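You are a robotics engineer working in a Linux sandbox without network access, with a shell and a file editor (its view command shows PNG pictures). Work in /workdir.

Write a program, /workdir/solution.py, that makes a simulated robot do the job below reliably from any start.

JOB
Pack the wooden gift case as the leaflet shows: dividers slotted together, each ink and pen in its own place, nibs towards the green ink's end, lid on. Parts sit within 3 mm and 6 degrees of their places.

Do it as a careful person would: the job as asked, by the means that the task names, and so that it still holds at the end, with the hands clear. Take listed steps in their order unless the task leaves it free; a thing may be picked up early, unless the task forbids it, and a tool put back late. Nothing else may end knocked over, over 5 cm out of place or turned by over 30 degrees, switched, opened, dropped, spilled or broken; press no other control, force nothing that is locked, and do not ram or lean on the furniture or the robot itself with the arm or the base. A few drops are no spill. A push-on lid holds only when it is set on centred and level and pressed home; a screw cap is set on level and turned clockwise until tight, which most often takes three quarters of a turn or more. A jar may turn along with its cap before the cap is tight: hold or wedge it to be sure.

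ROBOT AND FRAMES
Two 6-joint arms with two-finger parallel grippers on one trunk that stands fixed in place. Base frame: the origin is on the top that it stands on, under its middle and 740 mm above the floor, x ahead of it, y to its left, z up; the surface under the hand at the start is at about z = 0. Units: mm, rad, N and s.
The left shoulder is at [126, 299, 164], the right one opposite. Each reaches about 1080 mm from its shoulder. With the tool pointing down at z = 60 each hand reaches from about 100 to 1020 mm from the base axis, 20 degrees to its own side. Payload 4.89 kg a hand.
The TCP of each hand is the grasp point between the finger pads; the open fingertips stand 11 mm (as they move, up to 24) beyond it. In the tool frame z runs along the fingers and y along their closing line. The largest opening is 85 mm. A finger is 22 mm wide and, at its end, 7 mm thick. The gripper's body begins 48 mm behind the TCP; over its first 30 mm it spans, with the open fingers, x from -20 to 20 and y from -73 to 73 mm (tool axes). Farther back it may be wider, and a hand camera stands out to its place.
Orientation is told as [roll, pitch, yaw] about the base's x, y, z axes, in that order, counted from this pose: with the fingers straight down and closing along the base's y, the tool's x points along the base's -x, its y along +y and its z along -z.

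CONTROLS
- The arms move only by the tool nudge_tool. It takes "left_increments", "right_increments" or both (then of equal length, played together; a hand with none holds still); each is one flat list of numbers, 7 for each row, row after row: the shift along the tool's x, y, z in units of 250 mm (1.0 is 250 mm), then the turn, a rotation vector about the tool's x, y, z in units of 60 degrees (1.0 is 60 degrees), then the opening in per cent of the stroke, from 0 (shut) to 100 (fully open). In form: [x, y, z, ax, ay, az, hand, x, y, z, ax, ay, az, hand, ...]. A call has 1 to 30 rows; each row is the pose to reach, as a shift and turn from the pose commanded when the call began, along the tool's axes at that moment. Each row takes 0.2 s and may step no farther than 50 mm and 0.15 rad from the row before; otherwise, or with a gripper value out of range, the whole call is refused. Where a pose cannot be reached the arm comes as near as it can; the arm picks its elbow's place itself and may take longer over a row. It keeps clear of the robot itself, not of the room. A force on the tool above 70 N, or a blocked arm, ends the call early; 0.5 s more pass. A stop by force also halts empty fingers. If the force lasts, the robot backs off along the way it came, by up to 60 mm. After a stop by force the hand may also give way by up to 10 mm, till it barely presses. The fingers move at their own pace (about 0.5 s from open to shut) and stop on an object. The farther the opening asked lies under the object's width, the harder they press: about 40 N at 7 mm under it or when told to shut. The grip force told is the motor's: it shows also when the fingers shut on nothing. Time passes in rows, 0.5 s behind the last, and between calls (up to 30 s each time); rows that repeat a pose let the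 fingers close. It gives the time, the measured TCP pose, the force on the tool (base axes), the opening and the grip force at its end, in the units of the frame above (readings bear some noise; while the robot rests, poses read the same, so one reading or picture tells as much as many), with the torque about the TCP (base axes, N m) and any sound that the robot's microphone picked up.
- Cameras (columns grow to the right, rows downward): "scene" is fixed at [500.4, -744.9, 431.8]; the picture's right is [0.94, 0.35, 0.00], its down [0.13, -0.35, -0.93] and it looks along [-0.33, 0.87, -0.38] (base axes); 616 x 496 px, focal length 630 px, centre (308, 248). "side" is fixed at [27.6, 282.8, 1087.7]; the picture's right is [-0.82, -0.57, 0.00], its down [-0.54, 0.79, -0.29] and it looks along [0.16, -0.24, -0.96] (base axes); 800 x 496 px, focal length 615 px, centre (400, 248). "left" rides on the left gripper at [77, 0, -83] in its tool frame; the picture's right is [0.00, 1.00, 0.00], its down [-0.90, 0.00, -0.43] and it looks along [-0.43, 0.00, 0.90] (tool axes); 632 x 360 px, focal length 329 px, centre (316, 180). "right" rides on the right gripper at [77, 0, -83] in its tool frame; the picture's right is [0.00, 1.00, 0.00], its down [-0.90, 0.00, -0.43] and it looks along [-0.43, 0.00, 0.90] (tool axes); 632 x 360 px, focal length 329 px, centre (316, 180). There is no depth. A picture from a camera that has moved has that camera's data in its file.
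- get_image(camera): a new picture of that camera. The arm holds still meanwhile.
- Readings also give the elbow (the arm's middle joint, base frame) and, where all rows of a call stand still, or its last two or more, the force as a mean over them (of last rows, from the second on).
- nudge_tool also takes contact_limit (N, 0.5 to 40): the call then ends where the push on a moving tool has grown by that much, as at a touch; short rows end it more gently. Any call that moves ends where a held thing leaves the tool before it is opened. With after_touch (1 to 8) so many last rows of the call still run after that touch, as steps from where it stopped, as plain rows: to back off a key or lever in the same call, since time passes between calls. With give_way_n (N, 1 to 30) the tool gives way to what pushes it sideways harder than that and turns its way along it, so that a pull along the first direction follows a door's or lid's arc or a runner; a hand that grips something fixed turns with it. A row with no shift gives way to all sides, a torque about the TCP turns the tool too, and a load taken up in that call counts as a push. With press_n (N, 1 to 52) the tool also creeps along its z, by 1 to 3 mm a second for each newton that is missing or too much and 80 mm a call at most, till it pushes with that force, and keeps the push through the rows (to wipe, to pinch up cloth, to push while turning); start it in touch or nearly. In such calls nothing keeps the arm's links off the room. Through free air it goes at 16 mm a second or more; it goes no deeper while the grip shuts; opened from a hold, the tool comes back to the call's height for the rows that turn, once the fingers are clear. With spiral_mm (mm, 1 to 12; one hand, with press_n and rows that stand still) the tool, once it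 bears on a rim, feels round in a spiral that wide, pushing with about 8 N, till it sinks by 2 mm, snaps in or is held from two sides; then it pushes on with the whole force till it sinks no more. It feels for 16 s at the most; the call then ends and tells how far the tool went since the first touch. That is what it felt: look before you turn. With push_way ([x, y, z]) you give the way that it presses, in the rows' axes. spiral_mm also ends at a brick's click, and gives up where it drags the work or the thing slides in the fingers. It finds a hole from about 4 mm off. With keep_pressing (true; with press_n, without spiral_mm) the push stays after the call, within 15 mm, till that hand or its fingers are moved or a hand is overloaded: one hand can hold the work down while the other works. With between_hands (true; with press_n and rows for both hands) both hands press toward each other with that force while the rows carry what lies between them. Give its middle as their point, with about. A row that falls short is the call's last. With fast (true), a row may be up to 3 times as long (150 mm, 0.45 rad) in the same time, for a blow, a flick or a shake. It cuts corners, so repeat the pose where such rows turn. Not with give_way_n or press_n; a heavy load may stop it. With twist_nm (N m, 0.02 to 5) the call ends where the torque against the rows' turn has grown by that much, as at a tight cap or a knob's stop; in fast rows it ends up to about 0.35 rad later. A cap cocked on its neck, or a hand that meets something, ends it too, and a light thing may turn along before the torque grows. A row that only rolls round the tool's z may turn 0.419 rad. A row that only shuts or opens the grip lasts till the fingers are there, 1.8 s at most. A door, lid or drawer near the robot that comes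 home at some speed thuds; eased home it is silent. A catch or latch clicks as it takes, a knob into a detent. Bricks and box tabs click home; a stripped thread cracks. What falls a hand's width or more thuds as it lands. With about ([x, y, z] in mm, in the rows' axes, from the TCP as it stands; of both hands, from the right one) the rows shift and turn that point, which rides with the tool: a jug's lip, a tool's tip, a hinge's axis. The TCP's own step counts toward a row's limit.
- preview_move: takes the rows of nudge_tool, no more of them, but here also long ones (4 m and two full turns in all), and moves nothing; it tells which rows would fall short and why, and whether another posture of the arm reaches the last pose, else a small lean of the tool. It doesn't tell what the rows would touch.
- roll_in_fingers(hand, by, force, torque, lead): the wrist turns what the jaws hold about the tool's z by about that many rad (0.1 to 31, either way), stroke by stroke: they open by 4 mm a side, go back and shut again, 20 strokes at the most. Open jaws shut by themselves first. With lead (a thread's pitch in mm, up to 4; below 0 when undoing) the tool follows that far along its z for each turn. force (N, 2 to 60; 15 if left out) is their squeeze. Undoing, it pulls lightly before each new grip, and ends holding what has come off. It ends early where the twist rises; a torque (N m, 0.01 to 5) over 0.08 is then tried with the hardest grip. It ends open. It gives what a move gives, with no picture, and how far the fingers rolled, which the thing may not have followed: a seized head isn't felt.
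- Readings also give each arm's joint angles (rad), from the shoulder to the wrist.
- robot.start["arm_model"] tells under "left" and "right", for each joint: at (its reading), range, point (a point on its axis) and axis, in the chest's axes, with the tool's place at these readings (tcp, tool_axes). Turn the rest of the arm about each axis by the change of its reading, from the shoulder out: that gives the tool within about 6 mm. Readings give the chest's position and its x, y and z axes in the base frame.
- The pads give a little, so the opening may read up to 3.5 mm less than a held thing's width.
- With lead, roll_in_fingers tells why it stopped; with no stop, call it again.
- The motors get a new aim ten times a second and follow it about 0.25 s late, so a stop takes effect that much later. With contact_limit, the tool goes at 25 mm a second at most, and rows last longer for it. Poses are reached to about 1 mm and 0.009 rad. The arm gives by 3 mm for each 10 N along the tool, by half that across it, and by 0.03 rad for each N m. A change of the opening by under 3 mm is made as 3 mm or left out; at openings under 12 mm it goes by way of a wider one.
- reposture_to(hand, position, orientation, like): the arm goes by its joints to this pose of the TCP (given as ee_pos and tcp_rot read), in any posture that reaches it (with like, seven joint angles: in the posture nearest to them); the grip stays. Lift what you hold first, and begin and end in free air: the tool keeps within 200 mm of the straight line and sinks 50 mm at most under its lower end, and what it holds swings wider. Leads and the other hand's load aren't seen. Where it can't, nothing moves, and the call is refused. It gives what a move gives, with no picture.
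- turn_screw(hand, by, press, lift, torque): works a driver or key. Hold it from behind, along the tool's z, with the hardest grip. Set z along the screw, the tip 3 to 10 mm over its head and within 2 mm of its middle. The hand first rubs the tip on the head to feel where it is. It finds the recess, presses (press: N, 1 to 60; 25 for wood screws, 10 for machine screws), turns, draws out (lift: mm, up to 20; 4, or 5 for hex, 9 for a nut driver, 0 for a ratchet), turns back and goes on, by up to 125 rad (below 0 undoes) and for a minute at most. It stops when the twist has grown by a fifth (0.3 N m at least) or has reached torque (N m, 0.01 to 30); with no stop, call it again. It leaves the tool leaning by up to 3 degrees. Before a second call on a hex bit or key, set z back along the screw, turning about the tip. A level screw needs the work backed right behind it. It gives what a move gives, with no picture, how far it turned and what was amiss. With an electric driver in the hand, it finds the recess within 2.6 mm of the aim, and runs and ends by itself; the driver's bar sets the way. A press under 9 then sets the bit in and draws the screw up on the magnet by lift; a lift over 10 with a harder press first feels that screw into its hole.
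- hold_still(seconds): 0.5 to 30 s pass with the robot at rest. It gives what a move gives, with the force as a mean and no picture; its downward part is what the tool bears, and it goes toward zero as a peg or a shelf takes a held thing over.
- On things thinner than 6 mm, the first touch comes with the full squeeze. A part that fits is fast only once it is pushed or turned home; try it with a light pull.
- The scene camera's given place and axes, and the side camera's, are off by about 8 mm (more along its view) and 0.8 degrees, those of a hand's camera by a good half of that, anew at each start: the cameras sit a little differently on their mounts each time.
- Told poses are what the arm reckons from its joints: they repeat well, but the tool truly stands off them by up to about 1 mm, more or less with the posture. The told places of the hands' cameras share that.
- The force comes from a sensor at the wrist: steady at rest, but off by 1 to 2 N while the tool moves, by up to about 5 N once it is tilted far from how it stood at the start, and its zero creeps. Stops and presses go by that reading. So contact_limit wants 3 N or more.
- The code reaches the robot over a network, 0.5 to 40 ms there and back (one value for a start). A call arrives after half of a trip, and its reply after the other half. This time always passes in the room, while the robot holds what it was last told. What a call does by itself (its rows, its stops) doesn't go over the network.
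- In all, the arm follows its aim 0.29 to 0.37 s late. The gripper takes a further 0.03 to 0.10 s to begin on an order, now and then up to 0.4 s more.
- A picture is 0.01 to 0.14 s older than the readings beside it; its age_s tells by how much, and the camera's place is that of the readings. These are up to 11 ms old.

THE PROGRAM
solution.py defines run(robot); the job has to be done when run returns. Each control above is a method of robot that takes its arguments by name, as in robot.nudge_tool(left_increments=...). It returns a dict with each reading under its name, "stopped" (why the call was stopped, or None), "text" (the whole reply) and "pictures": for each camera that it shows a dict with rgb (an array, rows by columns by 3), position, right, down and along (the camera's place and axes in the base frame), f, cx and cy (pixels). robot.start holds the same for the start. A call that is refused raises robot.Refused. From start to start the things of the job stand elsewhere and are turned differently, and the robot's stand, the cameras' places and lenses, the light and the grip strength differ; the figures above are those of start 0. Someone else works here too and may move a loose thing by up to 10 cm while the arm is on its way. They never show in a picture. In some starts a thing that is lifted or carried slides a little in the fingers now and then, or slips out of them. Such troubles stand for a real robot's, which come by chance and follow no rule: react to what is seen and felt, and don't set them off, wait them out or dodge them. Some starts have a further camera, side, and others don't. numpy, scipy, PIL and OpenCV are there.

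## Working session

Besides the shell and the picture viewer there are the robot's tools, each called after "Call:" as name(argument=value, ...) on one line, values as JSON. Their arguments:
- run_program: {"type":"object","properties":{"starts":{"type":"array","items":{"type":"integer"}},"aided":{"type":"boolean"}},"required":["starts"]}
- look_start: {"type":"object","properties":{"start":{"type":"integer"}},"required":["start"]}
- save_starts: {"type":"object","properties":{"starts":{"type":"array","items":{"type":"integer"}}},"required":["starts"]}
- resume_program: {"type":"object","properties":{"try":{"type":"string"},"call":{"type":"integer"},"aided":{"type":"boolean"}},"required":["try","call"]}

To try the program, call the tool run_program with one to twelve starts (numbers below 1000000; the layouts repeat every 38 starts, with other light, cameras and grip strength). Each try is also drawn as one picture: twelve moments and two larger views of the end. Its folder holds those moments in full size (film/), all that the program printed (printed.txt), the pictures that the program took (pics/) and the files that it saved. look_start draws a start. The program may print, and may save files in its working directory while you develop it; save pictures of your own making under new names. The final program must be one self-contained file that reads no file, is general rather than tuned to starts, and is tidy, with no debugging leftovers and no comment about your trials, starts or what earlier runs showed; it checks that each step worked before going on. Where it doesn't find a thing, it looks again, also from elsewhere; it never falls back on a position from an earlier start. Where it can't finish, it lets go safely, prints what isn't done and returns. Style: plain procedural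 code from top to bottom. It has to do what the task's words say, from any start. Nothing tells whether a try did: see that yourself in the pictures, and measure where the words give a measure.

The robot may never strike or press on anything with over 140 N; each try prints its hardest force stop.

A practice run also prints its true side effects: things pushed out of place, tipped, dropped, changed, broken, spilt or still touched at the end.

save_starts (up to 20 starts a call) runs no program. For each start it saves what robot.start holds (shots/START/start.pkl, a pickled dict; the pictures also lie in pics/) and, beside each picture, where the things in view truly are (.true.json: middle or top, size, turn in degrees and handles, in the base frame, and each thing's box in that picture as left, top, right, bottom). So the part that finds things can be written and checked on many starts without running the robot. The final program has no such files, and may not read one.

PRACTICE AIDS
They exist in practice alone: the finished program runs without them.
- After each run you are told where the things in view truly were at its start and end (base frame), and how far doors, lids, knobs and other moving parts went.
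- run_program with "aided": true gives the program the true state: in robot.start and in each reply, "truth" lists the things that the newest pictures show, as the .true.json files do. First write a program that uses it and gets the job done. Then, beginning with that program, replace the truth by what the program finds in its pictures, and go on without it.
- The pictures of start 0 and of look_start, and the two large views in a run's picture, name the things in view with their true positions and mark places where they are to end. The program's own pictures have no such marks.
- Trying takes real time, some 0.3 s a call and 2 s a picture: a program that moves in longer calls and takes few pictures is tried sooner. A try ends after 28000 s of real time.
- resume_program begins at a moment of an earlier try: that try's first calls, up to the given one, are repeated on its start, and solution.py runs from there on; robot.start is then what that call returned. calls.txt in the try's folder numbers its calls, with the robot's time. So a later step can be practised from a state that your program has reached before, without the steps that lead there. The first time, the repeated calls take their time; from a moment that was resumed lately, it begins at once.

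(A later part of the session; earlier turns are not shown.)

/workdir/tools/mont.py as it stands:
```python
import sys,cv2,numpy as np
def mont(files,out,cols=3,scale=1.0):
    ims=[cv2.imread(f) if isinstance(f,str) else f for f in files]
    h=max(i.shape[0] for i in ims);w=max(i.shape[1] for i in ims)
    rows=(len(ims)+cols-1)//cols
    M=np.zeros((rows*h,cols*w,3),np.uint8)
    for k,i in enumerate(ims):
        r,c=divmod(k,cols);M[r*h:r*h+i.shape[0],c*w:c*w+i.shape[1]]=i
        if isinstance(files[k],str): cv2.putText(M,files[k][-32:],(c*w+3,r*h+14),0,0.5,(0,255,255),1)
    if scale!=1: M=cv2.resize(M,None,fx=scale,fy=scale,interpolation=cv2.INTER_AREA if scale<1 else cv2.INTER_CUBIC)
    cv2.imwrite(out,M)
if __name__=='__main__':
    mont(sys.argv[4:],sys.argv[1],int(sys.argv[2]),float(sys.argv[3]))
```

```bash
cd /workdir && cat dev/p3_see.py dev/p4_find.py
```

```text
# ---------------------------------------------------------------- pictures and edges

def corners(low, high):
    return np.array([[x, y, z] for x in (low[0], high[0]) for y in (low[1], high[1]) for z in (low[2], high[2])], float)


def as_picture(shot, hand, opening):
    """A picture with its camera's data and a mask of what the fingers leave free."""
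    rgb = shot["rgb"].astype(np.float32)
    picture = Record(rgb=rgb, grey=cv2.GaussianBlur(rgb.mean(axis=2), (0, 0), 0.6), hand=hand, f=shot["f"],
                     centre=vec(shot["cx"], shot["cy"]) - 0.5, position=np.array(shot["position"], float),
                     axes=Rotation.from_matrix(np.array([shot["right"], shot["down"], shot["along"]]).T).as_matrix(),
                     free=np.ones(rgb.shape[:2], np.uint8))
    if hand is not None:
        tip = 24 - 13 * (opening / 85) ** 2
        for side in (-1, 1):
            for low, high in (((-12, opening / 2 - 2, tip - 40), (12, opening / 2 + 10, tip)),
                              ((-15, opening / 2 - 2, tip - 58), (15, opening / 2 + 24, tip - 38))):
                seen = (corners(low, high) * [1, side, 1] - CAMERA_AT) @ CAMERA_AXES
                outline = picture.centre + picture.f * seen[:, :2] / seen[:, 2:]
                cv2.fillConvexPoly(picture.free, cv2.convexHull(outline.astype(np.int32)), 0)
        picture.free = cv2.erode(picture.free, np.ones((7, 7), np.uint8))
    return picture


def take_picture(hand):
    return as_picture(now.robot.get_image(camera=hand)["pictures"][hand], hand, float(read(hand, "gripper_width")))


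def camera_pose(picture, fault=None):
    """Where the camera truly is: the told pose, mended by the fault of its mount."""
    fault = now.mount_fault.get(picture.hand, np.zeros(6)) if fault is None else fault
    return picture.position + picture.axes @ fault[:3], picture.axes @ turned(fault[3:6])


def project(picture, points, fault=None):
    position, axes = camera_pose(picture, fault)
    seen = (points - position) @ axes
    return picture.centre + picture.f * seen[..., :2] / np.maximum(seen[..., 2:], 1.0)


def on_level(picture, pixels, height):
    """Where the sight lines through these pixels meet a level plane."""
    position, axes = camera_pose(picture)
    pixels = np.asarray(pixels, float)
    rays = np.concatenate([(pixels - picture.centre) / picture.f, np.ones(pixels.shape[:-1] + (1,))], -1) @ axes.T
    return position + rays * (height - position[2]) / rays[..., 2:]


def sample(image, pixels):
    pixels = np.clip(pixels, -10, 5000).astype(np.float32)
    return cv2.remap(image, pixels[..., 0], pixels[..., 1], cv2.INTER_LINEAR, borderMode=cv2.BORDER_REPLICATE)


def in_sight(picture, pixels):
    height, width = picture.free.shape
    column, row = np.round(np.moveaxis(np.clip(pixels, -10, 5000), -1, 0)).astype(int)
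    inside = (column >= 2) & (column < width - 2) & (row >= 2) & (row < height - 2)
    return inside & (picture.free[np.clip(row, 0, height - 1), np.clip(column, 0, width - 1)] > 0)


def edge(start, end, bright, spacing=3.0):
    """Points along a straight edge; each row holds the point, the edge's direction and the way to its bright side."""
    start, end = np.array(start, float), np.array(end, float)
    count = max(2, int(np.linalg.norm(end - start) / spacing))
    points = start + (np.arange(count)[:, None] + 0.5) / count * (end - start)
    return np.stack([points, np.tile(unit(end - start), (count, 1)), np.tile(np.array(bright, float), (count, 1))], 1)


def placed(place, edges):
    """Edges of a thing that stands at place (x, y, yaw)."""
    moved = edges @ about_z(place[2]).T
    moved[:, 0, :2] += place[:2]
    return moved


def find_edges(picture, edges, reach, image=None, least=0.06, fault=None):
    """Looks up to reach pixels to either side of each edge point for the step from dark to bright."""
    image = picture.grey if image is None else image
    pixels = project(picture, edges[:, 0], fault)
    along, brighter = (project(picture, edges[:, 0] + edges[:, k], fault) - pixels for k in (1, 2))
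    along /= np.linalg.norm(along, axis=1, keepdims=True) + 1e-9
    across = along[:, ::-1] * [1, -1]
    across *= np.where(np.sum(brighter * across, 1) < 0, -1, 1)[:, None]
    offsets = np.arange(-reach - 2, reach + 2.1, 0.5)
    lines = pixels[:, None] + offsets[:, None] * across[:, None]
    profile = np.mean([sample(image, lines + shift * along[:, None]) for shift in (-1.2, 0, 1.2)], axis=0)
    slope = profile[:, 2:] - profile[:, :-2]
    contrast = slope / (profile[:, 1:-1] + 12)
    peaks = (slope[:, 1:-1] >= slope[:, :-2]) & (slope[:, 1:-1] > slope[:, 2:]) & in_sight(picture, lines[:, 2:-2])
    best = np.argmax(peaks * contrast[:, 1:-1] * np.exp(-0.5 * (offsets[2:-2] / (reach + 1)) ** 2), axis=1)
    rows = np.arange(len(edges))
    before, top, after = (slope[rows, best + k] for k in range(3))
    offset = offsets[best + 2] + 0.25 * (before - after) / np.minimum(before - 2 * top + after, -1e-6)
    visible = in_sight(picture, pixels)
    return Record(pixels=pixels + offset[:, None] * across, across=across, visible=visible,
                  found=visible & peaks[rows, best] & (contrast[rows, best + 1] > least))


def misses(picture, hits, points, fault=None):
    """How far, in pixels, the model's edge points lie inside the edges that were found for them."""
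    return np.sum((project(picture, points, fault) - hits.pixels) * hits.across, axis=1)[hits.found]


def solve(misfit, values, likely, firmness, softness, rounds=6):
    """Robust least squares; firmness ties each value to its likely one."""
    for _ in range(rounds):
        miss = misfit(values)
        slopes = np.array([(misfit(values + step) - miss) * 1e4 for step in np.eye(len(values)) / 1e4])
        weighted = slopes / (1 + (miss / softness) ** 2)
        values = values - np.linalg.solve(weighted @ slopes.T + np.diag(firmness ** 2),
                                          weighted @ miss + firmness ** 2 * (values - likely))
    return values


# ---------------------------------------------------------------- finding things

MOUNT_FIRMNESS = np.array([0.2, 0.2, 0.12, 90, 90, 90])
EDGE_BIAS = 0.22        # blur shifts a bright edge outward by this many pixels
CASE = Record(name="case", half=vec(95, 83), top=29.0, foot=0.0, steepest=0.75)
LID = Record(name="lid", half=vec(95, 83), top=34.0, foot=0.0, steepest=9.0)
RACK = Record(name="divider rack", half=vec(110, 100), top=12.0, foot=0.0, steepest=9.0)
REST = Record(name="pen rest", half=vec(70, 50), top=6.0, foot=0.0, steepest=9.0)


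def level_view(picture, image, place, height, half, pitch):
    """The image laid out on a level plane round place; columns run along the place's x and rows along its y."""
    position, axes = camera_pose(picture)
    count = 2 * np.round(np.array(half) / pitch).astype(int) + 1
    frame = about_z(place[2]) * pitch
    first = vec(place[0], place[1], height) - frame[:, :2] @ (count // 2)
    lens = np.array([[picture.f, 0, picture.centre[0]], [0, picture.f, picture.centre[1]], [0, 0, 1]])
    warp = lens @ axes.T @ np.column_stack([frame[:, 0], frame[:, 1], first - position])
    return cv2.warpPerspective(image, warp, (int(count[0]), int(count[1])), flags=cv2.INTER_LINEAR | cv2.WARP_INVERSE_MAP)


def to_base(place, point):
    return point @ about_z(place[2]).T + vec(place[0], place[1], 0)


def to_local(place, point):
    return (point - vec(place[0], place[1], 0)) @ about_z(place[2])


def below(picture):
    """The place on the table at the picture's middle."""
    return np.append(on_level(picture, picture.centre, 0.0)[:2], 0.0)


def box_guesses(picture, box, count=4):
    """Places where the outline of a bright box of this size stands out from the dark table."""
    pitch, cells = 3.0, 140
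    brightness = cv2.GaussianBlur(np.log(picture.grey + 12), (0, 0), 0.8)
    free = cv2.erode(picture.free, np.ones((9, 9), np.uint8), borderValue=0).astype(np.float32)
    along = np.arange(-cells, cells + 1) * pitch
    guesses = []
    for yaw in np.radians(np.arange(0, 180, 4)):
        place = below(picture) + [0, 0, yaw]
        eye = to_local(place, camera_pose(picture)[0])
        views = [[level_view(picture, image, place, height, (along[-1],) * 2, pitch) for image in (brightness, free)]
                 for height in (box.top, box.foot)]
        score = 0
        for axis in (0, 1):
            rises = [np.gradient(view, axis=1 - axis) * (seen > 0.99) for view, seen in views]
            for sign in (-1, 1):
                faces_eye = (sign * (eye[axis] - along) > 0).reshape((1, -1) if axis == 0 else (-1, 1))
                step = np.clip(-sign * np.where(faces_eye, rises[1], rises[0]) * 5 - 0.2, 0, 1)
                length = int(2 * box.half[1 - axis] / pitch) | 1
                side = cv2.blur(step, (1, length) if axis == 0 else (length, 1))
                score = score + np.sqrt(np.maximum(np.roll(side, -sign * round(box.half[axis] / pitch), 1 - axis), 0) + 0.05)
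        for _ in range(count):
            row, column = np.unravel_index(np.argmax(score), score.shape)
            guesses.append((score[row, column], np.append(to_base(place, vec(along[column], along[row], 0))[:2], yaw)))
            score[max(row - 20, 0):row + 20, max(column - 20, 0):column + 20] = 0
    kept = []
    for _, place in sorted(guesses, key=lambda guess: -guess[0]):
        if all(np.hypot(*(place - other)[:2]) > 40 or abs(wrap(place[2] - other[2], np.pi)) > 0.5 for other in kept):
            kept.append(place)
    return kept[:count]


def box_outline(picture, box, place):
    """The edges that a box shows against the table from this camera, in the box's own frame."""
    eye = to_local(place, camera_pose(picture)[0])
    edges = []
    for axis in (0, 1):
        for sign in (-1, 1):
            outward, lengthwise = sign * np.eye(3)[axis], np.eye(3)[1 - axis] * (box.half[1 - axis] - 3)
            slant = (box.half[axis] - eye @ outward) / (eye[2] - box.top)
            middle = outward * box.half[axis] + UP * (box.top if slant > 0 else box.foot)
            if slant < box.steepest:
                edges.append(edge(middle - lengthwise, middle + lengthwise, -outward))
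    return np.vstack(edges)


def fit_box(pictures, box, place, reaches=(8, 4, 2, 2), mount_too=False):
    """Fits a box's outline in the pictures, and if asked the camera's mount. Tells what share of the outline agrees."""
    values = np.append(place, now.mount_fault.get(pictures[0].hand, np.zeros(6))) if mount_too else place
    firmness = np.append([0.01, 0.01, 0.5], MOUNT_FIRMNESS)[:len(values)]
    for reach in reaches:
        outlines = [box_outline(picture, box, values) for picture in pictures]
        hits = [find_edges(picture, placed(values, outline), reach, fault=values[3:] if mount_too else None)
                for picture, outline in zip(pictures, outlines)]
        used = np.vstack([outline[hit.found] for outline, hit in zip(outlines, hits)])
        trust = np.where(used[:, 0, 2] == box.top, 1.0, 0.3)

        def misfit(tried):
            return trust * np.concatenate([misses(picture, hit, to_base(tried, outline[:, 0]), tried[3:] if mount_too else None)
                                           - EDGE_BIAS for picture, hit, outline in zip(pictures, hits, outlines)])

        values = solve(misfit, values, values * (np.arange(len(values)) < 3), firmness, max(0.3, reach / 4 - 0.2))
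    good = np.abs(misfit(values) / trust) < 0.9
    firm = np.abs(used[good, 2, :2]).sum(axis=0).min() >= 15
    return Record(place=values[:3], fault=values[3:], share=good.sum() / max(sum(hit.visible.sum() for hit in hits), 1),
                  cover=firm * good.sum() / sum(map(len, outlines)))


def colour_at(picture, points):
    """The median colour that the picture shows at these points; NaN if they are hardly seen."""
    pixels = project(picture, points)
    colours = sample(picture.rgb, pixels[None])[0][in_sight(picture, pixels)]
    return np.median(colours, axis=0) if len(colours) > len(points) / 4 else np.full(3, np.nan)


def looks_like(picture, box, place):
    """Tells the boxes apart by their middles: the lid's is dark glass, the empty case's pale, the racks' orange."""
    spread = np.array([[x, y, 0] for x in np.linspace(-0.7, 0.7, 11) for y in np.linspace(-0.7, 0.7, 11)])
    inner = colour_at(picture, to_base(place, spread * np.append(box.half, 0) + 8 * UP))
    outline = placed(place, box_outline(picture, box, place))
    rim = colour_at(picture, outline[:, 0] * [1, 1, 0] + box.top * UP + 3 * outline[:, 2])
    if box is LID:
        return inner[0] < 0.55 * rim[0]
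    if box is CASE:
        return inner[0] > 0.55 * rim[0] and inner[2] > 0.62 * inner[0] and rim[2] < 0.93 * rim[0]
    return inner[2] < 0.62 * inner[0]


def find_box(pictures, box):
    """The box's place from pictures that may show it anywhere, or None."""
    best, best_score = None, 0.35
    for picture in pictures:
        for guess in box_guesses(picture, box):
            fit = fit_box([picture], box, guess, mount_too=picture.hand not in now.mount_fault)
            if fit.share * fit.cover > best_score and looks_like(picture, box, fit.place):
                best, best_score = fit.place, fit.share * fit.cover
        if best_score > 0.85:
            break
    return best


PEN_SHAPE = np.array([[-79, 0.5], [-77, 2.0], [-40, 2.8], [0, 3.2], [15, 3.3], [21, 3.6], [31, 5.2], [36, 5.4], [41, 4.6],
                      [44, 2.8], [49, 3.8], [54, 3.4], [60, 4.2], [66, 3.5], [73, 2.0], [79.5, 0.3]])
PEN_PITCH = 0.4


def pen_pattern():
    """Weights that reward glints and rims along a glass pen's outline and calm just outside it."""
    across, along = np.mgrid[-25:26, -213:214] * PEN_PITCH
    radius = np.interp(along, *PEN_SHAPE.T)
    outside = np.hypot(np.maximum(np.abs(across) - radius, 0), np.maximum(np.abs(along) - 79, 0))
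    rim = (outside < 0.3) * (0.25 + (np.abs(across) > radius - 1.3))
    calm = ((outside > 0.9) & (outside < 3.5)) * 1.0
    rim[along < -74] *= 3
    calm[(along < -79.5) & (np.abs(across) < 2.5)] = 3
    return (rim / rim.sum() - calm / calm.sum()).astype(np.float32)


def glassiness(picture, place, height, half):
    """A level view of how much each spot differs from its neighbours across the pen's way."""
    view = level_view(picture, np.log(picture.rgb + 15), place, height, half, PEN_PITCH)
    seen = level_view(picture, cv2.erode(picture.free, np.ones((5, 5)), borderValue=0), place, height, half, PEN_PITCH)
    view = cv2.GaussianBlur(view, (0, 0), sigmaX=1.2, sigmaY=0.5)
    rims = np.sqrt(np.abs(np.gradient(view, axis=0)).max(axis=2).clip(0.008, 0.1))
    hue = view[..., 2] - view[..., 0]
    body = np.sqrt(np.abs(hue - median_filter(hue, (61, 1), mode="reflect")).clip(0.02, 0.2))
    marks = rims + 0.4 * body
    return np.where(seen, marks - np.median(marks), 0).astype(np.float32)


def find_pen(pictures, place, height, reach, turns):
    """A mark for the best match of a pen within reach (along, across) of place, and its middle and its nib's way."""
    pattern, best = pen_pattern(), (0.0, place)
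    half = (np.array(pattern.shape[::-1]) // 2) * PEN_PITCH + reach
    view = np.mean([glassiness(picture, place, height, half + [3, 22]) for picture in pictures], axis=0)
    middle, size = np.array(view.shape[::-1]) // 2, 2 * np.round(half / PEN_PITCH).astype(int) + 1
    for turn in turns:
        spin = about_z(turn)[:2, :2]
        warp = np.column_stack([spin, middle - spin @ (size // 2)])
        marks = cv2.matchTemplate(cv2.warpAffine(view, warp, size.tolist(), flags=cv2.WARP_INVERSE_MAP | cv2.INTER_LINEAR),
                                  pattern, cv2.TM_CCORR)
        row, column = np.unravel_index(np.argmax(marks), marks.shape)
        if marks[row, column] > best[0]:
            shift = (vec(column, row) - np.array(marks.shape[::-1]) // 2) * PEN_PITCH
            best = marks[row, column], np.append(to_base(place, np.append(spin @ shift, 0))[:2], place[2] + turn)
    return best


CAP_TOP, DISC_RADIUS = 52.0, 8.75
CIRCLE = np.array([[np.cos(a), np.sin(a), 0] for a in np.arange(24) * np.pi / 12])


def fit_cap(picture, middle, reach=3):
    """Fits the coloured disc on a bottle's white cap, at a known height. Gives its middle and colour, or None."""
    white = cv2.GaussianBlur(picture.rgb.min(axis=2), (0, 0), 0.5)
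    for reach in (reach, 1.5):
        edges = np.stack([middle + DISC_RADIUS * CIRCLE, np.cross(UP, CIRCLE), CIRCLE], axis=1)
        hits = find_edges(picture, edges, reach, white)
        if hits.found.sum() < 16:
            return None

        def misfit(tried):
            return misses(picture, hits, vec(tried[0], tried[1], middle[2]) + tried[2] * CIRCLE)

        likely = vec(middle[0], middle[1], DISC_RADIUS)
        fit = solve(misfit, likely, likely, vec(0.01, 0.01, 0.3), 0.6, rounds=3)
        middle = vec(fit[0], fit[1], middle[2])
    if (np.abs(misfit(fit)) < 0.8).sum() < 15 or abs(fit[2] - DISC_RADIUS) > 1.3:
        return None
    disc, ring = (colour_at(picture, middle + radius * CIRCLE) for radius in (4.5, fit[2] + 1.0))
    return Record(middle=middle, colour=disc / ring.max(), ring=ring, radius=fit[2])


def find_caps(picture, height=CAP_TOP):
    """Every upright bottle's cap that the picture shows."""
    place, pitch = below(picture), max(0.6, (camera_pose(picture)[0][2] - height) / 400)
    half = vec(340, 520) * pitch
    view = level_view(picture, picture.rgb * picture.free[..., None], place, height, half, pitch)
    white, tint = view.min(axis=2), view.max(axis=2) - view.min(axis=2)

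    def around(image, radius, every):
        return np.array([np.roll(image, np.round(radius / pitch * way[:2]).astype(int), (1, 0)) for way in CIRCLE[::every]])

    ring = around(cv2.dilate(white, np.ones((3, 3))), DISC_RADIUS + 1, 2).min(axis=0)
    marks = np.minimum(ring - around(white, 5.5, 3).max(axis=0), around(tint, 5.5, 3).min(axis=0)) / (ring + 30)
    marks = cv2.GaussianBlur(marks, (0, 0), 1.0)
    caps = []
    for row, column in np.argwhere((marks > 0.08) & (marks == cv2.dilate(marks, np.ones((21, 21))))):
        shift = (vec(column, row) - np.array(marks.shape[::-1]) // 2) * pitch
        cap = fit_cap(picture, vec(*(place[:2] + shift), height))
        if cap is not None:
            cap.mark = marks[row, column]
            caps.append(cap)
    return caps


INK_HUES = {"red": 1, "orange": 24, "yellow": 49, "green": 130, "teal": 182, "blue": 228, "purple": 270, "pink": 334}


def ink_of(cap):
    hue, saturation, _ = cv2.cvtColor(cap.colour.astype(np.float32)[None, None], cv2.COLOR_RGB2HSV)[0, 0]
    return min(INK_HUES, key=lambda ink: abs(wrap(hue - INK_HUES[ink], 360)) + 60 * abs(saturation - (0.4 if ink == "pink" else 0.72)))


def top_face(picture, frame, along, across):
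    """The colours on a grid over a divider's top face, and which of them are in sight."""
    pixels = project(picture, frame[0] + along[:, None, None] * frame[1][:, 0] + across[:, None] * frame[1][:, 1])
    return sample(picture.rgb, pixels), in_sight(picture, pixels)


def divider_end(picture, frame, half):
    """By how much a divider's end at -x lies inward of where its frame puts it; None if no end is seen."""
    along = np.arange(24, -24, -0.1) - half
    colours, seen = top_face(picture, frame, along, np.arange(-3.0, 3.1, 0.5))
    tones = np.log(colours + 12)
    middle = tones[:, 4:9].mean(axis=1)
    flanks = np.minimum(*(np.linalg.norm(tones[:, side] - middle, axis=1) for side in (0, -1))).clip(0, 0.4)
    blur = max(4, int(13 * np.linalg.norm(frame[0] - picture.position) / picture.f))
    marks = np.zeros(len(along))
    for k in range(60, len(along) - 30):
        step = np.linalg.norm(middle[k + blur] - middle[k - blur])
        drift = np.linalg.norm(middle[k - blur - 2] - np.median(middle[:k - blur], axis=0))
        marks[k] = seen[k + blur, 6] * (step - 0.8 * drift) * min(flanks[k - 40:k - blur].mean(), 0.2) * 5
    best = np.argmax(marks)
    return along[best] + half if marks[best] > 0.12 else None


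def divider_in_hand(picture, frame, half):
    """A held divider's frame, from its near end and from how wide its top face looks along the way; None if unsure."""
    end = divider_end(picture, frame, half)
    if end is None:
        return None
    eye = (camera_pose(picture)[0] - frame[0]) @ frame[1]
    along, across = np.arange(end - half + 2, 60, 1.0), np.arange(-3.2, 3.21, 0.04)
    colours, seen = top_face(picture, frame, along, across)
    slopes = np.linalg.norm(cv2.Sobel(cv2.GaussianBlur(colours, (0, 0), sigmaX=4, sigmaY=0.7), -1, 1, 0, ksize=1), axis=2)
    rows, widths, strengths = np.arange(len(along)), 0, np.inf
    for side in (-1, 1):
        peak = np.argmax(slopes * (side * across > 1.2) * (side * across < 2.7), axis=1)
        inner, outer = (colours[rows, np.clip(peak + side * step, 0, len(across) - 1)].mean(axis=1) + 12 for step in (-14, 14))
        bias = EDGE_BIAS * np.log(inner / outer).clip(-1, 1) * np.hypot(along - eye[0], eye[2]) / picture.f
        widths, strengths = widths + side * across[peak] - bias, np.minimum(strengths, slopes[rows, peak] / inner)
    good = seen[:, 80] & (strengths > 0.008)
    return Record(end=end, along=along[good], drop=(eye[2] * (4 / widths - 1))[good], eye=eye)
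```

```bash
cd /workdir && cat dev/p5_plan.py dev/p6_survey.py
```

```text
# ---------------------------------------------------------------- choosing poses

PARK_HEADINGS = (1.2, 0.5, 1.6, 2.25, 2.7)
ROUND_ABOUT = np.radians([0, 30, -30, 60, -60, 90, -90, 120, -120, 150, -150, 180])
HOVER = 85.0            # things are carried this far above where they stand


def park_pose(hand, heading):
    """The arm folded close to its base; heading counts outward from straight ahead."""
    bearing = SIDE[hand] * (heading - np.arcsin(WRIST_OFFSET / 230))
    return ARM_BASE[hand] * [1, 1, 0] + vec(230 * np.cos(bearing), 230 * np.sin(bearing), 320), tool_axes(SIDE[hand] * heading)


def parks(hand):
    poses = {heading: park_pose(hand, heading) for heading in PARK_HEADINGS}
    return {heading: all_balls(arm_shape(hand, *pose)) for heading, pose in poses.items() if clearance(hand, *pose) > 10}


def park(hand, heading=PARK_HEADINGS[0]):
    if np.linalg.norm(now.aim[hand][0] - park_pose(hand, heading)[0]) > 5:
        rise(hand)
        travel(hand, *park_pose(hand, heading))
    now.parked[hand] = heading


def take_turn(hand, heading=PARK_HEADINGS[0]):
    """Gets the other arm out of this hand's way."""
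    other = other_hand(hand)
    if route(other, now.aim[other], park_pose(other, heading), idle_balls(other)) is None:
        park(hand)
    park(other, heading)
    now.busy = hand


def rise(hand, height=125.0):
    position = now.aim[hand][0]
    if position[2] < height - 5:
        go(hand, position + (height - position[2]) * UP)


def ease(hand, pose, idle, rises=(0.0,)):
    """The room at a pose and above it, and a mark that also prefers an untwisted wrist."""
    room = min(clearance(hand, pose[0] + up * UP, pose[1], idle) for up in rises)
    return room, min(room, 25) - (3 * abs(arm_shape(hand, *pose).joints[5]) if room > -150 else 0)


def view_pose(target, distance, yaw, slant, aside=0.0):
    axes = tool_axes(yaw, 0.447 - slant)
    return target - axes @ (CAMERA_AXES @ vec(aside, 0, distance) + CAMERA_AT), axes


def look_at(hand, target, distance, slant=0.15, yaws=None, aside=0.0):
    """Takes a picture of target from the nearest side that the arm can go to; None if there is none."""
    idle = idle_balls(hand)
    if yaws is None:
        yaws = tool_angles(now.aim[hand][1])[0] + ROUND_ABOUT
    for more_slant in (0, 0.25, -0.3):
        for yaw in yaws:
            pose = view_pose(target, distance, yaw, slant + more_slant, aside)
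            if pose[0][2] > 95 and clearance(hand, *pose, idle) > 8:
                rise(hand)
                if route(hand, now.aim[hand], pose, idle):
                    travel(hand, *pose)
                    return take_picture(hand)
    return None


def best_viewer(target, distance, hands=HANDS):
    """Makes room for the hand that has the freest view of target, and tells which it is."""
    poses = [view_pose(target, distance, yaw, 0.15) for yaw in ROUND_ABOUT]
    _, hand, heading = max((min(sum(clearance(hand, *pose, idle) > 8 for pose in poses), 9) + 3 * (hand == now.busy)
                            + (heading == now.parked[other_hand(hand)]) - 0.1 * heading - 9 * (clearance(hand, *poses[0]) < -150),
                            hand, heading) for hand in hands for heading, idle in parks(other_hand(hand)).items())
    take_turn(hand, heading)
    return hand


def grip(along, middle, lowest, lean, yaw=0.0):
    """An item's frame as the hand sees it, when pinched at (along, 0, middle) with the fingertips down to lowest."""
    axes = tool_axes(yaw, lean)
    beyond = (middle - lowest - 11 * abs(np.sin(lean))) / np.cos(lean)
    return -axes.T @ (vec(along, 0, middle) + (beyond - TIP_REACH) * axes[:, 2]), axes.T


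def tool_for(held, frame):
    """The tool's pose at which a held item has this frame."""
    axes = frame[1] @ held[1].T
    return frame[0] - axes @ held[0], axes


def held_as(hand, frame):
    position, axes = tool_pose(hand)
    return (frame[0] - position) @ axes, axes.T @ frame[1]


def frame_of(hand, held):
    position, axes = tool_pose(hand)
    return position + axes @ held[0], axes @ held[1]


def plan_move(grips, sources, goals):
    """Chooses hand and grip and parks the other arm to suit. Sources and goals list an item's equivalent frames."""
    options = [(cost + (hand != now.busy) + 0.6 * (heading != now.parked[other_hand(hand)]) + 0.3 * heading, hand, heading, idle, held)
               for hand in HANDS for heading, idle in parks(other_hand(hand)).items() for cost, held in grips]
    best = Record(cost=np.inf)
    for cost, hand, heading, idle, held in sorted(options, key=lambda option: option[0]):
        chosen, room = [], 25.0
        for frames in (sources, goals):
            if cost + (25 - room) / 4 < best.cost and room > 2:
                marks = [ease(hand, tool_for(held, frame), idle, (0, HOVER)) for frame in frames]
                index = int(np.argmax([mark for _, mark in marks]))
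                chosen, room = chosen + [index], min(room, marks[index][0])
        if len(chosen) == 2 and cost + (25 - room) / 4 < best.cost and room > 2:
            best = Record(cost=cost + (25 - room) / 4, hand=hand, heading=heading, held=held, source=chosen[0], goal=chosen[1])
    if best.cost == np.inf:
        raise Trouble("neither hand can make this move")
    take_turn(best.hand, best.heading)
    return best


# ---------------------------------------------------------------- looking round

RACKED_TOP = 33.0
STATIONS = {"left": ((330, 330, 0.3), (330, 60, 0.0), (240, 100, 0.55), (260, -80, 0.3)),
            "right": ((350, -560, 0.7), (330, -380, 0.05), (280, -400, 0.3), (250, -120, 0.3), (200, -120, 0.6))}


def look_round(hand, shift=(0, 0)):
    """Pictures of this hand's side of the table from high above."""
    take_turn(hand)
    rise(hand)
    pictures = []
    for x, y, lean in STATIONS[hand]:
        axes = tool_axes(0, lean)
        pose = vec(x + shift[0], y + shift[1], 430) - axes @ CAMERA_AT, axes
        if clearance(hand, *pose, idle_balls(hand)) > 8 and route(hand, now.aim[hand], pose, idle_balls(hand)):
            travel(hand, *pose)
            pictures.append(take_picture(hand))
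    return pictures


def without(picture, low, high, frame):
    """The picture with a block that has this frame masked out."""
    masked = Record(**vars(picture))
    masked.free = picture.free.copy()
    outline = project(picture, corners(low, high) @ frame[1].T + frame[0])
    cv2.fillConvexPoly(masked.free, cv2.convexHull(np.clip(outline, -3000, 3000).astype(np.int32)), 0)
    return masked


def frame_at(place, x=0.0, y=0.0, z=0.0, yaw=0.0):
    return to_base(place, vec(x, y, z)), about_z(place[2] + yaw)


def without_box(picture, box, place, margin=8.0):
    return without(picture, np.append(-box.half - margin, 0), np.append(box.half + margin, box.top), frame_at(place))


def leaflet_balls(pictures):
    """Balls that cover the leaflet, a white board that leans back from a straight foot line."""
    middle, half, pitch = vec(620, 0, 0), vec(200, 480), 4.0
    white = 0
    for picture in pictures:
        pale = (picture.rgb.min(axis=2) > 0.8 * picture.rgb.max(axis=2)) & (picture.grey > 2.2 * np.percentile(picture.grey, 25))
        white = np.maximum(white, level_view(picture, pale * picture.free, middle, 0, half, pitch))
    patches = cv2.morphologyEx(cv2.morphologyEx(white, cv2.MORPH_CLOSE, np.ones((3, 3))), cv2.MORPH_OPEN, np.ones((3, 25)).T)
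    points = np.argwhere(patches)[:, ::-1] * pitch + middle[:2] - half
    if len(points) == 0:
        return None
    foot = points[points[:, 0] < points[:, 0].min() + 45]
    first, last = foot[:, 1].min(), foot[:, 1].max()
    return np.vstack([balls(vec(points[:, 0].min() + 20, y, 0), vec(points[:, 0].min() + 170, y, 235), 25, 10)
                      for y in np.linspace(first + 10, last - 10, int((last - first) / 30) + 2)])


def calibrate(hand):
    """Finds how this hand's camera sits on its mount, from the case's rim seen from several sides."""
    target = np.append(now.case[:2], CASE.top)
    best_viewer(target, 250, [hand])
    heading = np.arctan2(*(target - ARM_BASE[hand])[1::-1]) + SIDE[hand] * 0.3
    pictures = []
    for turn, distance, slant, aside in ((0, 280, 0.1, 0), (-1.5, 260, 0.1, 70), (-2.3, 210, 0.05, 0), (-0.7, 300, 0.3, -90),
                                         (0, 200, 0.2, 0), (0.7, 300, 0.3, 90), (1.5, 260, 0.1, -70), (2.3, 210, 0.25, 0)):
        picture = look_at(hand, target, distance, slant, heading + turn + vec(0, 0.3, -0.3), aside)
        if picture is not None:
            pictures.append(picture)
    place = find_box(pictures, CASE)
    if place is None:
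        raise Trouble("the case is not where it was seen")
    fit = fit_box(pictures, CASE, place, (10, 6, 3, 2, 2), mount_too=True)
    if fit.share < 0.8 or len(pictures) < 3:
        raise Trouble(f"the {hand} camera could not be measured against the case")
    now.mount_fault[hand], now.case = fit.fault, nearest_turn(fit.place, now.case)


def nearest_turn(place, earlier):
    """A box is the same after a half turn: keeps the yaw that it had before."""
    return vec(place[0], place[1], earlier[2] + wrap(place[2] - earlier[2], np.pi))


def search(box, pictures, hands, known=()):
    """Finds a box in these pictures, else in new ones from other places."""
    for hand, shift in [(None, None)] + [(hand, shift) for shift in ((70, 60), (-30, -70)) for hand in hands]:
        if hand is not None:
            pictures = look_round(hand, shift)
        for other in known:
            pictures = [without_box(picture, *other) for picture in pictures]
        place = find_box(pictures, box)
        if place is not None:
            return place
    raise Trouble(f"the {box.name} was not found")


def track(picture, box, earlier):
    """A box's place in a picture, at or near where it was before; None if it is not seen well."""
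    fit = fit_box([picture], box, earlier, (6, 3, 2, 2))
    if fit.share < 0.8 or fit.cover == 0:
        fits = [fit_box([picture], box, guess) for guess in box_guesses(picture, box) if np.hypot(*(guess - earlier)[:2]) < 150]
        fit = max([fit] + fits, key=lambda fit: fit.share * fit.cover)
    return nearest_turn(fit.place, earlier) if fit.share > 0.65 and fit.cover > 0.3 else None


def look_for(hand, box, earlier, hide=lambda picture: picture, yaw=None):
    """Measures a box from above, from ever higher and from other sides until it shows well."""
    yaw = tool_angles(now.aim[hand][1])[0] if yaw is None else yaw
    for distance, turn in ((240, 0), (330, 0), (420, 0.8), (330, -1.6)):
        picture = look_at(hand, np.append(earlier[:2], box.top), distance, 0.25, yaw + turn + ROUND_ABOUT)
        place = None if picture is None else track(hide(picture), box, earlier)
        if place is not None and np.hypot(*(place - earlier)[:2]) < 30:
            return place, picture
        earlier = earlier if place is None else place
    raise Trouble(f"the {box.name} is not where it was")


def note_inks(pictures):
    """Notes where each bottle outside the case stands, from the picture that sees it most nearly from above."""
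    sightings = [(np.hypot(*(cap.middle - picture.position)[:2]), cap) for picture in pictures for cap in find_caps(picture)
                 if np.any(np.abs(to_local(now.case, cap.middle)[:2]) > CASE.half + 8)]
    for _, cap in sorted(sightings, key=lambda sighting: -sighting[0]):
        now.inks[ink_of(cap)] = cap.middle
    return {ink_of(cap) for _, cap in sightings}


def sort_rack(picture):
    """Which slot of the rack holds which kind of divider: the long ones are paler than the rack, the notched ones redder."""
    def greenness(across, height):
        points = [to_base(now.rack, vec(along, across, height)) for along in np.linspace(-70, 70, 40)]
        colour = colour_at(picture, np.array(points))
        return colour[1] / colour[0]

    rack = np.nanmedian([greenness(across, RACK.top) for across in (-94, -60, -20, 20, 60, 94)])
    shades = {across: greenness(across, RACKED_TOP) / rack for across in (-80, -40, 0, 40, 80)}
    print(shades)
    return {"long": [across for across, shade in shades.items() if shade > 1.12],
            "notched": [across for across, shade in shades.items() if shade < 0.92]}


def survey():
    for hand in HANDS:
        rise(hand, 340)
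    left = look_round("left")
    now.case = search(CASE, left, HANDS)
    now.rack = search(RACK, left, HANDS)
    now.bounds = vec(now.rack[0] + 440, now.rack[1] + 570)
    now.tall_things = leaflet_balls([without_box(picture, CASE, now.case) for picture in left])
    calibrate("left")
    now.rack, picture = look_for("left", RACK, now.rack)
    now.slots = sort_rack(picture)
    now.rest = search(REST, left, ["left"], [(RACK, now.rack), (CASE, now.case)])
    right = look_round("right")
    calibrate("right")
    now.lid = search(LID, right + left, HANDS[::-1], [(RACK, now.rack), (CASE, now.case)])
    now.inks = {}
    note_inks(right + left)
```

```bash
cd /workdir && cat dev/p7_task.py dev/x_dbg.py dev/x_t3.py tools/env.py; cat /tmp/t6.py
```

```text
# ---------------------------------------------------------------- handling

SHELF = 34.5            # the top of the dividers in the case
LEANS = (0, 0.15, -0.15, 0.3, -0.3, 0.45, -0.45, 0.6, -0.6)


def reach_for(plan, frame, opening, spot, heights=(HOVER, 22.0)):
    """Comes down over an item in steps, looking at it after each. Gives its frame as last seen."""
    hand = plan.hand
    rise(hand)
    now.opening[hand] = opening
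    for height in heights:
        (travel if height == heights[0] else go)(hand, *raised(tool_for(plan.held, frame), height))
        seen = spot(take_picture(hand), frame)
        if seen is None or np.linalg.norm(seen[0] - frame[0]) > 15:
            raise Trouble("it is not where it was seen before")
        frame = seen
    return frame


def pick_up(plan, frame, width):
    """Grips the item that has this frame and lifts it. Gives its frame as the hand sees it."""
    hand, pose = plan.hand, tool_for(plan.held, frame)
    go(hand, *raised(pose, 20))
    if feel_way(hand, [pose], 4, 6) > 2:
        raise Trouble("the fingers met something on their way down")
    if abs(set_jaws(hand, 0) - width) > 3.5:
        set_jaws(hand, width + 16)
        raise Trouble("the fingers did not get hold of it")
    position, axes = held_as(hand, frame)
    go(hand, *raised(pose, 12), step=4)
    go(hand, *raised(pose, HOVER), step=25)
    return position * [1, 0, 1], axes


def let_go(hand, opening):
    set_jaws(hand, opening)
    go(hand, *raised(now.aim[hand], 24), step=8)
    go(hand, *raised(now.aim[hand], HOVER - 24))


def shifted(frame, along):
    return frame[0] + along * frame[1][:, 0], frame[1]


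def over_case(plan, goal, hide):
    """Measures the case with the load in the hand, facing as it will when it sets the load down."""
    yaw = tool_angles(tool_for(plan.held, goal)[1])[0]
    now.case, picture = look_for(plan.hand, CASE, now.case, hide, yaw)
    return picture


def slide_in(hand, held, seat, half):
    """Lowers a divider's near end into its groove, draws it against that wall, then levels it and lets it down."""
    corner = vec(-half, 0, -29)

    def pose(inward, height, tilt):
        axes = seat[1] @ turned([0, -tilt, 0])
        return tool_for(held, (seat[0] + seat[1] @ (corner + [inward, 0, height]) - axes @ corner, axes))

    travel(hand, *raised(pose(1.5, 0, 0.08), HOVER))
    go(hand, *pose(1.5, 38, 0.08))
    feel_way(hand, [pose(1.5, 16, 0.08), pose(-1.5, 16, 0.08), pose(-2.3, 15.5, 0), pose(-2.8, 10, 0), pose(-2.3, 6, 0),
                    pose(-2.3, -2.5, 0)], 1.2, 10)
    return frame_of(hand, held)[0][2] - seat[0][2]


def set_divider(kind, slot, x, y, yaw):
    half = 89.5 if kind == "long" else 77.5
    grips = [(10 * abs(lean), grip(72 - half, -9, -18.5, lean)) for lean in LEANS]
    sources = [frame_at(now.rack, 0, slot, RACKED_TOP, turn) for turn in (0, np.pi)]

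    def seats():
        return [frame_at(now.case, x, y, SHELF, yaw + turn) for turn in (0, np.pi)]

    def spot(picture, frame):
        end = divider_end(picture, frame, half)
        say("end", end)
        return None if end is None else shifted(frame, end)

    plan = plan_move(grips, sources, seats())
    hand = plan.hand
    say(kind, slot, hand, plan.heading, plan.cost, tool_angles(plan.held[1].T)[1])
    held = pick_up(plan, reach_for(plan, sources[plan.source], 26, spot, [HOVER]), 4)
    held = held[0], plan.held[1]
    picture = over_case(plan, seats()[plan.goal], lambda picture: without(picture, vec(-half - 9, -5, -32), vec(half + 9, 5, 3), frame_of(hand, held)))
    frame = spot(picture, frame_of(hand, held))
    if frame is None:
        raise Trouble("the divider is not as it was in the fingers")
    held = held_as(hand, frame)
    short = slide_in(hand, held, seats()[plan.goal], half)
    say("short", short)
    let_go(hand, 16)
    snap(hand, "after")


def pen_frame(place, height):
    return frame_at(place, z=height)


def set_pen(across, y):
    hand = best_viewer(np.append(now.rest[:2], 23), 170, ["left"])
    middle = to_base(now.rest, vec(0, across, 23))
    pictures = [look_at(hand, middle, distance, slant, wrap(now.rest[2] + np.pi / 2, np.pi) + vec(0, np.pi))
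                for distance, slant in ((165, 0.05), (200, 0.2))]
    pictures = [picture for picture in pictures if picture is not None]
    marks = [find_pen(pictures, vec(middle[0], middle[1], now.rest[2] + turn), 23, vec(45, 9), np.radians(np.arange(-9, 9.1, 0.5))) for turn in (0, np.pi)]
    mark, place = max(marks, key=lambda found: found[0])
    say("pen", marks[0][0], marks[1][0], place)
    source = pen_frame(place, 23)
    grips = [(10 * abs(lean), grip(along, 0, -7.5, lean, yaw)) for lean in LEANS[:3] for along, yaw in ((-22, 0), (22, np.pi))
             if abs(to_local(now.rest, shifted(source, along)[0])[0]) < 30]

    def seat():
        return frame_at(now.case, 0, y, 31.5)

    plan = plan_move(grips, [source], [seat()])
    hand = plan.hand
    say(hand, plan.heading, plan.cost, plan.held[0])
    held = pick_up(plan, reach_for(plan, source, 26, lambda picture, frame: frame), 8)
    say("width", read(hand, "gripper_width"))
    snap(hand, "pen lifted")
    held = held[0], plan.held[1]
    over_case(plan, seat(), lambda picture: without(picture, vec(-88, -8, -7), vec(88, 8, 7), frame_of(hand, held)))
    pose = tool_for(held, seat())
    travel(hand, *raised(pose, HOVER))
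    go(hand, *raised(pose, 14))
    short = feel_way(hand, [raised(pose, -2.5)], 1.0, 3.5) - 2.5
    say("short", short)
    let_go(hand, 15)
    snap(hand, "pen after")
    look_at(hand, seat()[0], 165, 0.1, now.case[2] + np.pi / 2 + vec(0, np.pi))


def set_ink(ink, x, y):
    spins = np.radians(np.arange(0, 360, 20))
    grips = [(10 * abs(lean), grip(0, -6, -13, lean)) for lean in LEANS]
    sources = [(now.inks[ink], about_z(spin)) for spin in spins]

    def seats():
        return [frame_at(now.case, x, y, 5.5 + CAP_TOP, spin) for spin in spins]

    def spot(picture, frame):
        caps = [cap for cap in find_caps(picture) if ink_of(cap) == ink]
        if not caps:
            return None
        say("cap", caps[0].middle - frame[0], caps[0].radius)
        now.inks[ink] = caps[0].middle
        return caps[0].middle, frame[1]

    plan = plan_move(grips, sources, seats())
    hand = plan.hand
    say(ink, hand, plan.heading, plan.cost, tool_angles(plan.held[1].T)[1])
    held = pick_up(plan, reach_for(plan, sources[plan.source], 44, spot), 21.5)
    say("width", read(hand, "gripper_width"))
    picture = over_case(plan, seats()[plan.goal], lambda picture: without(picture, vec(-22, -22, -56), vec(22, 22, 0), frame_of(hand, held)))
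    pose = tool_for(held, seats()[plan.goal])
    travel(hand, *raised(pose, HOVER))
    go(hand, *raised(pose, 36))
    short = feel_way(hand, [raised(pose, -2.5)], 1.5, 6) - 2.5
    say("short", short)
    let_go(hand, 34)
    snap(hand, "ink after")


def set_lid():
    grips = [(10 * abs(lean) + abs(wrap(yaw, np.pi / 2)), grip(0, -7, -14.5, lean, yaw)) for lean in LEANS[:5] for yaw in np.radians([0, 45, 90, 135])]
    hand = best_viewer(np.append(now.case[:2], CASE.top), 240)
    now.case, _ = look_for(hand, CASE, now.case)
    sources = [frame_at(now.lid, z=52, yaw=turn) for turn in (0, np.pi)]

    def seats():
        return [frame_at(now.case, z=52 + CASE.top, yaw=turn) for turn in (0, np.pi)]

    def spot(picture, frame):
        fit = fit_box([picture], LID, vec(frame[0][0], frame[0][1], np.arctan2(frame[1][1, 0], frame[1][0, 0])), (6, 3, 2, 2))
        say("lid", fit.place - now.lid, fit.share, fit.cover)
        return frame_at(fit.place, z=52) if fit.share > 0.7 else None

    plan = plan_move(grips, sources, seats())
    hand = plan.hand
    now.lid, _ = look_for(hand, LID, now.lid, yaw=tool_angles(tool_for(plan.held, sources[plan.source])[1])[0])
    sources = [frame_at(now.lid, z=52, yaw=turn) for turn in (0, np.pi)]
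    say("lid", hand, plan.heading, plan.cost, tool_angles(plan.held[1].T))
    held = pick_up(plan, reach_for(plan, sources[plan.source], 44, spot), 22)
    snap(hand, "lid lifted")
    pose = tool_for(held, seats()[plan.goal])
    travel(hand, *raised(pose, HOVER))
    snap(hand, "lid over")
    go(hand, *raised(pose, 12))
    now.robot.loud = True
    short = feel_way(hand, [raised(pose, -2.5)], 1.0, 10) - 2.5
    say("short", short, now.reading["text"][:300])
    short = feel_way(hand, [raised(pose, -12)], 1.0, 25) - 12
    say("short", short, now.reading["text"][:300])
    let_go(hand, 40)
    snap(hand, "lid after")


import pickle, time, json
class Spy:
    def __init__(s, robot):
        s.r=robot; s.start=robot.start; s.Refused=robot.Refused; s.n=0; s.meta=[]; s.truth={}; s.tag=''; s.loud=False
        s.note(robot.start)
    def note(s,r):
        t=r.get('truth')
        if t:
            s.last=t['things'] if isinstance(t,dict) else t
    def __getattr__(s,name):
        def call(**k):
            s.n+=1
            r=getattr(s.r,name)(**k); s.note(r)
            if name=='get_image':
                import copy
                state={a:copy.deepcopy(b) for a,b in vars(now).items() if a not in('robot','reading','pictures')}
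                s.meta.append(dict(n=s.n,hand=k['camera'],tag=s.tag,reading={a:b for a,b in now.reading.items() if a not in('pictures','truth')},
                                   state=state,truth=getattr(s,'last',None),shot={a:b for a,b in r['pictures'][k['camera']].items() if a!='rgb'}))
                pickle.dump(s.meta,open('meta.pk','wb'))
            elif name=='nudge_tool' and (s.loud or r['stopped'] and 'as was asked' not in r['stopped'] or r.get('sound')):
                h='left' if 'left_increments' in k else 'right'
                print(f"  #{s.n} {h[0]} p{np.round(r[h+'_ee_pos'],1)} F{np.round(r[h+'_force'],1)} M{np.round(r[h+'_moment'],2)} w{r[h+'_gripper_width']} g{r[h+'_gripper_force']} {(r['stopped'] or '')[:90]} {r.get('sound') or ''}")
            return r
        return call
def say(*a):
    print(f'[{now.robot.n} {now.reading["clock"]:.0f}s]',*[np.round(x,2) if isinstance(x,(np.ndarray,float)) else x for x in a])
def snap(hand,tag):
    old=now.robot.tag; now.robot.tag=tag; p=take_picture(hand); now.robot.tag=old; return p
def run(robot):
    robot=Spy(robot); begin(robot)
    survey(); say('case',now.case,'rack',now.rack,'rest',now.rest,'lid',now.lid,now.slots,{k:v[:2].round(1).tolist() for k,v in now.inks.items()})
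    jobs=[(set_divider,'long',s,0,y,0) for s,y in zip(now.slots['long'],(32,-32))]
    jobs+=[(set_divider,'notched',s,x,0,np.pi/2) for s,x in zip(now.slots['notched'],(0,44,-44))]
    near=np.sign(to_local(now.rest,np.append(now.rack[:2],0))[1])
    jobs+=[(set_pen,22*near,12.5),(set_pen,-22*near,-12.5)]
    jobs+=[(set_ink,ink,(-66,-22,22,66)[k%4],54 if k<4 else -54) for k,ink in enumerate(INK_HUES)]
    jobs+=[(set_lid,)]
    for job in jobs:
        for k in range(2):
            try:
                robot.tag=job[0].__name__; job[0](*job[1:]); break
            except Trouble as t:
                say('TROUBLE',t)
                if read(now.busy,'gripper_force')>10: return
    for h in HANDS: park(h)
import sys,pickle,glob,json,os
sys.path.insert(0,'/workdir/tools')
for f in sorted(glob.glob('/workdir/dev/p[0-9]*.py')): exec(compile(open(f).read(),f,'exec'))
now.mount_fault={}; now.tall_things=None; now.bounds=vec(900,1100)
from mont import mont
def load(f,hand=None):
    p,r=pickle.load(open(f,'rb'))[:2]
    if hand is None:
        hand=min(HANDS,key=lambda h:np.linalg.norm(np.array(r[h+'_ee_pos'])-p['position']))
    q=as_picture(p,hand,r[hand+'_gripper_width']); q.reading=r; q.name=os.path.basename(f); return q
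def pview(p,o,u,v,ur,vr,s,grid=10,gain=1.0):
    U,V=np.meshgrid(np.arange(ur[0],ur[1],1/s),np.arange(vr[1],vr[0],-1/s))
    X=np.array(o,float)+U[...,None]*np.array(u,float)+V[...,None]*np.array(v,float)
    q=project(p,X).astype(np.float32)
    im=np.clip(cv2.remap(p.rgb[:,:,::-1].copy(),q[...,0],q[...,1],cv2.INTER_CUBIC),0,255)
    im=(255*(im/255.)**(1/gain)).astype(np.uint8)
    if grid:
        ov=im.copy(); T=[]
        for a in np.arange(np.ceil(ur[0]/grid)*grid,ur[1],grid):
            x=int(round((a-ur[0])*s)); cv2.line(ov,(x,0),(x,im.shape[0]),(0,255,0),1); T.append((f'{a:g}',(x+2,10)))
        for a in np.arange(np.ceil(vr[0]/grid)*grid,vr[1],grid):
            y=int(round((vr[1]-a)*s)); cv2.line(ov,(0,y),(im.shape[1],y),(0,255,0),1); T.append((f'{a:g}',(2,y-2)))
        im=cv2.addWeighted(im,.75,ov,.25,0)
        for t,o in T: cv2.putText(im,t,o,0,.35,(0,255,255),1)
    return im
def u8(p): return np.ascontiguousarray(np.clip(p.rgb[:,:,::-1],0,255).astype(np.uint8))
def draw(im,p,pts,col,fault=None,s=1):
    for q in project(p,np.asarray(pts),fault): cv2.circle(im,(int(round((q[0]+.5)*s-.5)),int(round((q[1]+.5)*s-.5))),1,col,-1)
    return im
def run_pics(d):
    files=sorted((f for f in glob.glob(d+'/pics/*.png') if not os.path.basename(f).startswith('000')),key=lambda f:int(os.path.basename(f).split('_')[0]))
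    return [Record(**m,file=f) for m,f in zip(pickle.load(open(d+'/meta.pk','rb')),files)]
def pic_of(m,state=True):
    shot=dict(m.shot); shot['rgb']=cv2.imread(m.file)[:,:,::-1]
    if state: vars(now).update(m.state); now.reading=m.reading
    return as_picture(shot,m.hand,m.reading[m.hand+'_gripper_width'])
def label(im,t): cv2.putText(im,t,(4,14),0,.5,(0,255,255),1); return im
exec(open('tools/env.py').read())
import matplotlib; matplotlib.use('Agg'); import matplotlib.pyplot as plt
fig,ax=plt.subplots(5,4,figsize=(13,10)); ax=iter(ax.flat)
for d,sel in (('runs/007_start10',lambda m:m.tag[:-1] in('lifted','over','above')),('runs/009_start10',lambda m:m.n in(75,92,109,126,143))):
  for m in run_pics(d):
    if not sel(m): continue
    p=pic_of(m); P,R=tool_pose(m.hand)
    k=min([k for k in m.truth if 'divider' in k['name']],key=lambda k:np.linalg.norm(np.array(k['centre'])-P))
    half=89.5 if 'long' in k['name'] else 77.5
    held=grip(-12,-9,-17.5,0) if '007' in d else grip(72-half,-9,-18.5,0)
    r=divider_in_hand(p,frame_of(m.hand,held),half); a=next(ax)
    t=((np.array(k['centre'])-P)@R-held[0]-[0,0,14.5]).round(1)
    a.set_title(f'{m.n} {m.tag} {k["name"][:4]} end {r and round(r.end,1)} {t}',fontsize=8)
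    if r: a.plot(r.along,r.drop,'.'); a.set_ylim(-15,25); a.set_xlim(-95,40); a.grid()
plt.tight_layout(); plt.savefig('view/a.png',dpi=90)
```

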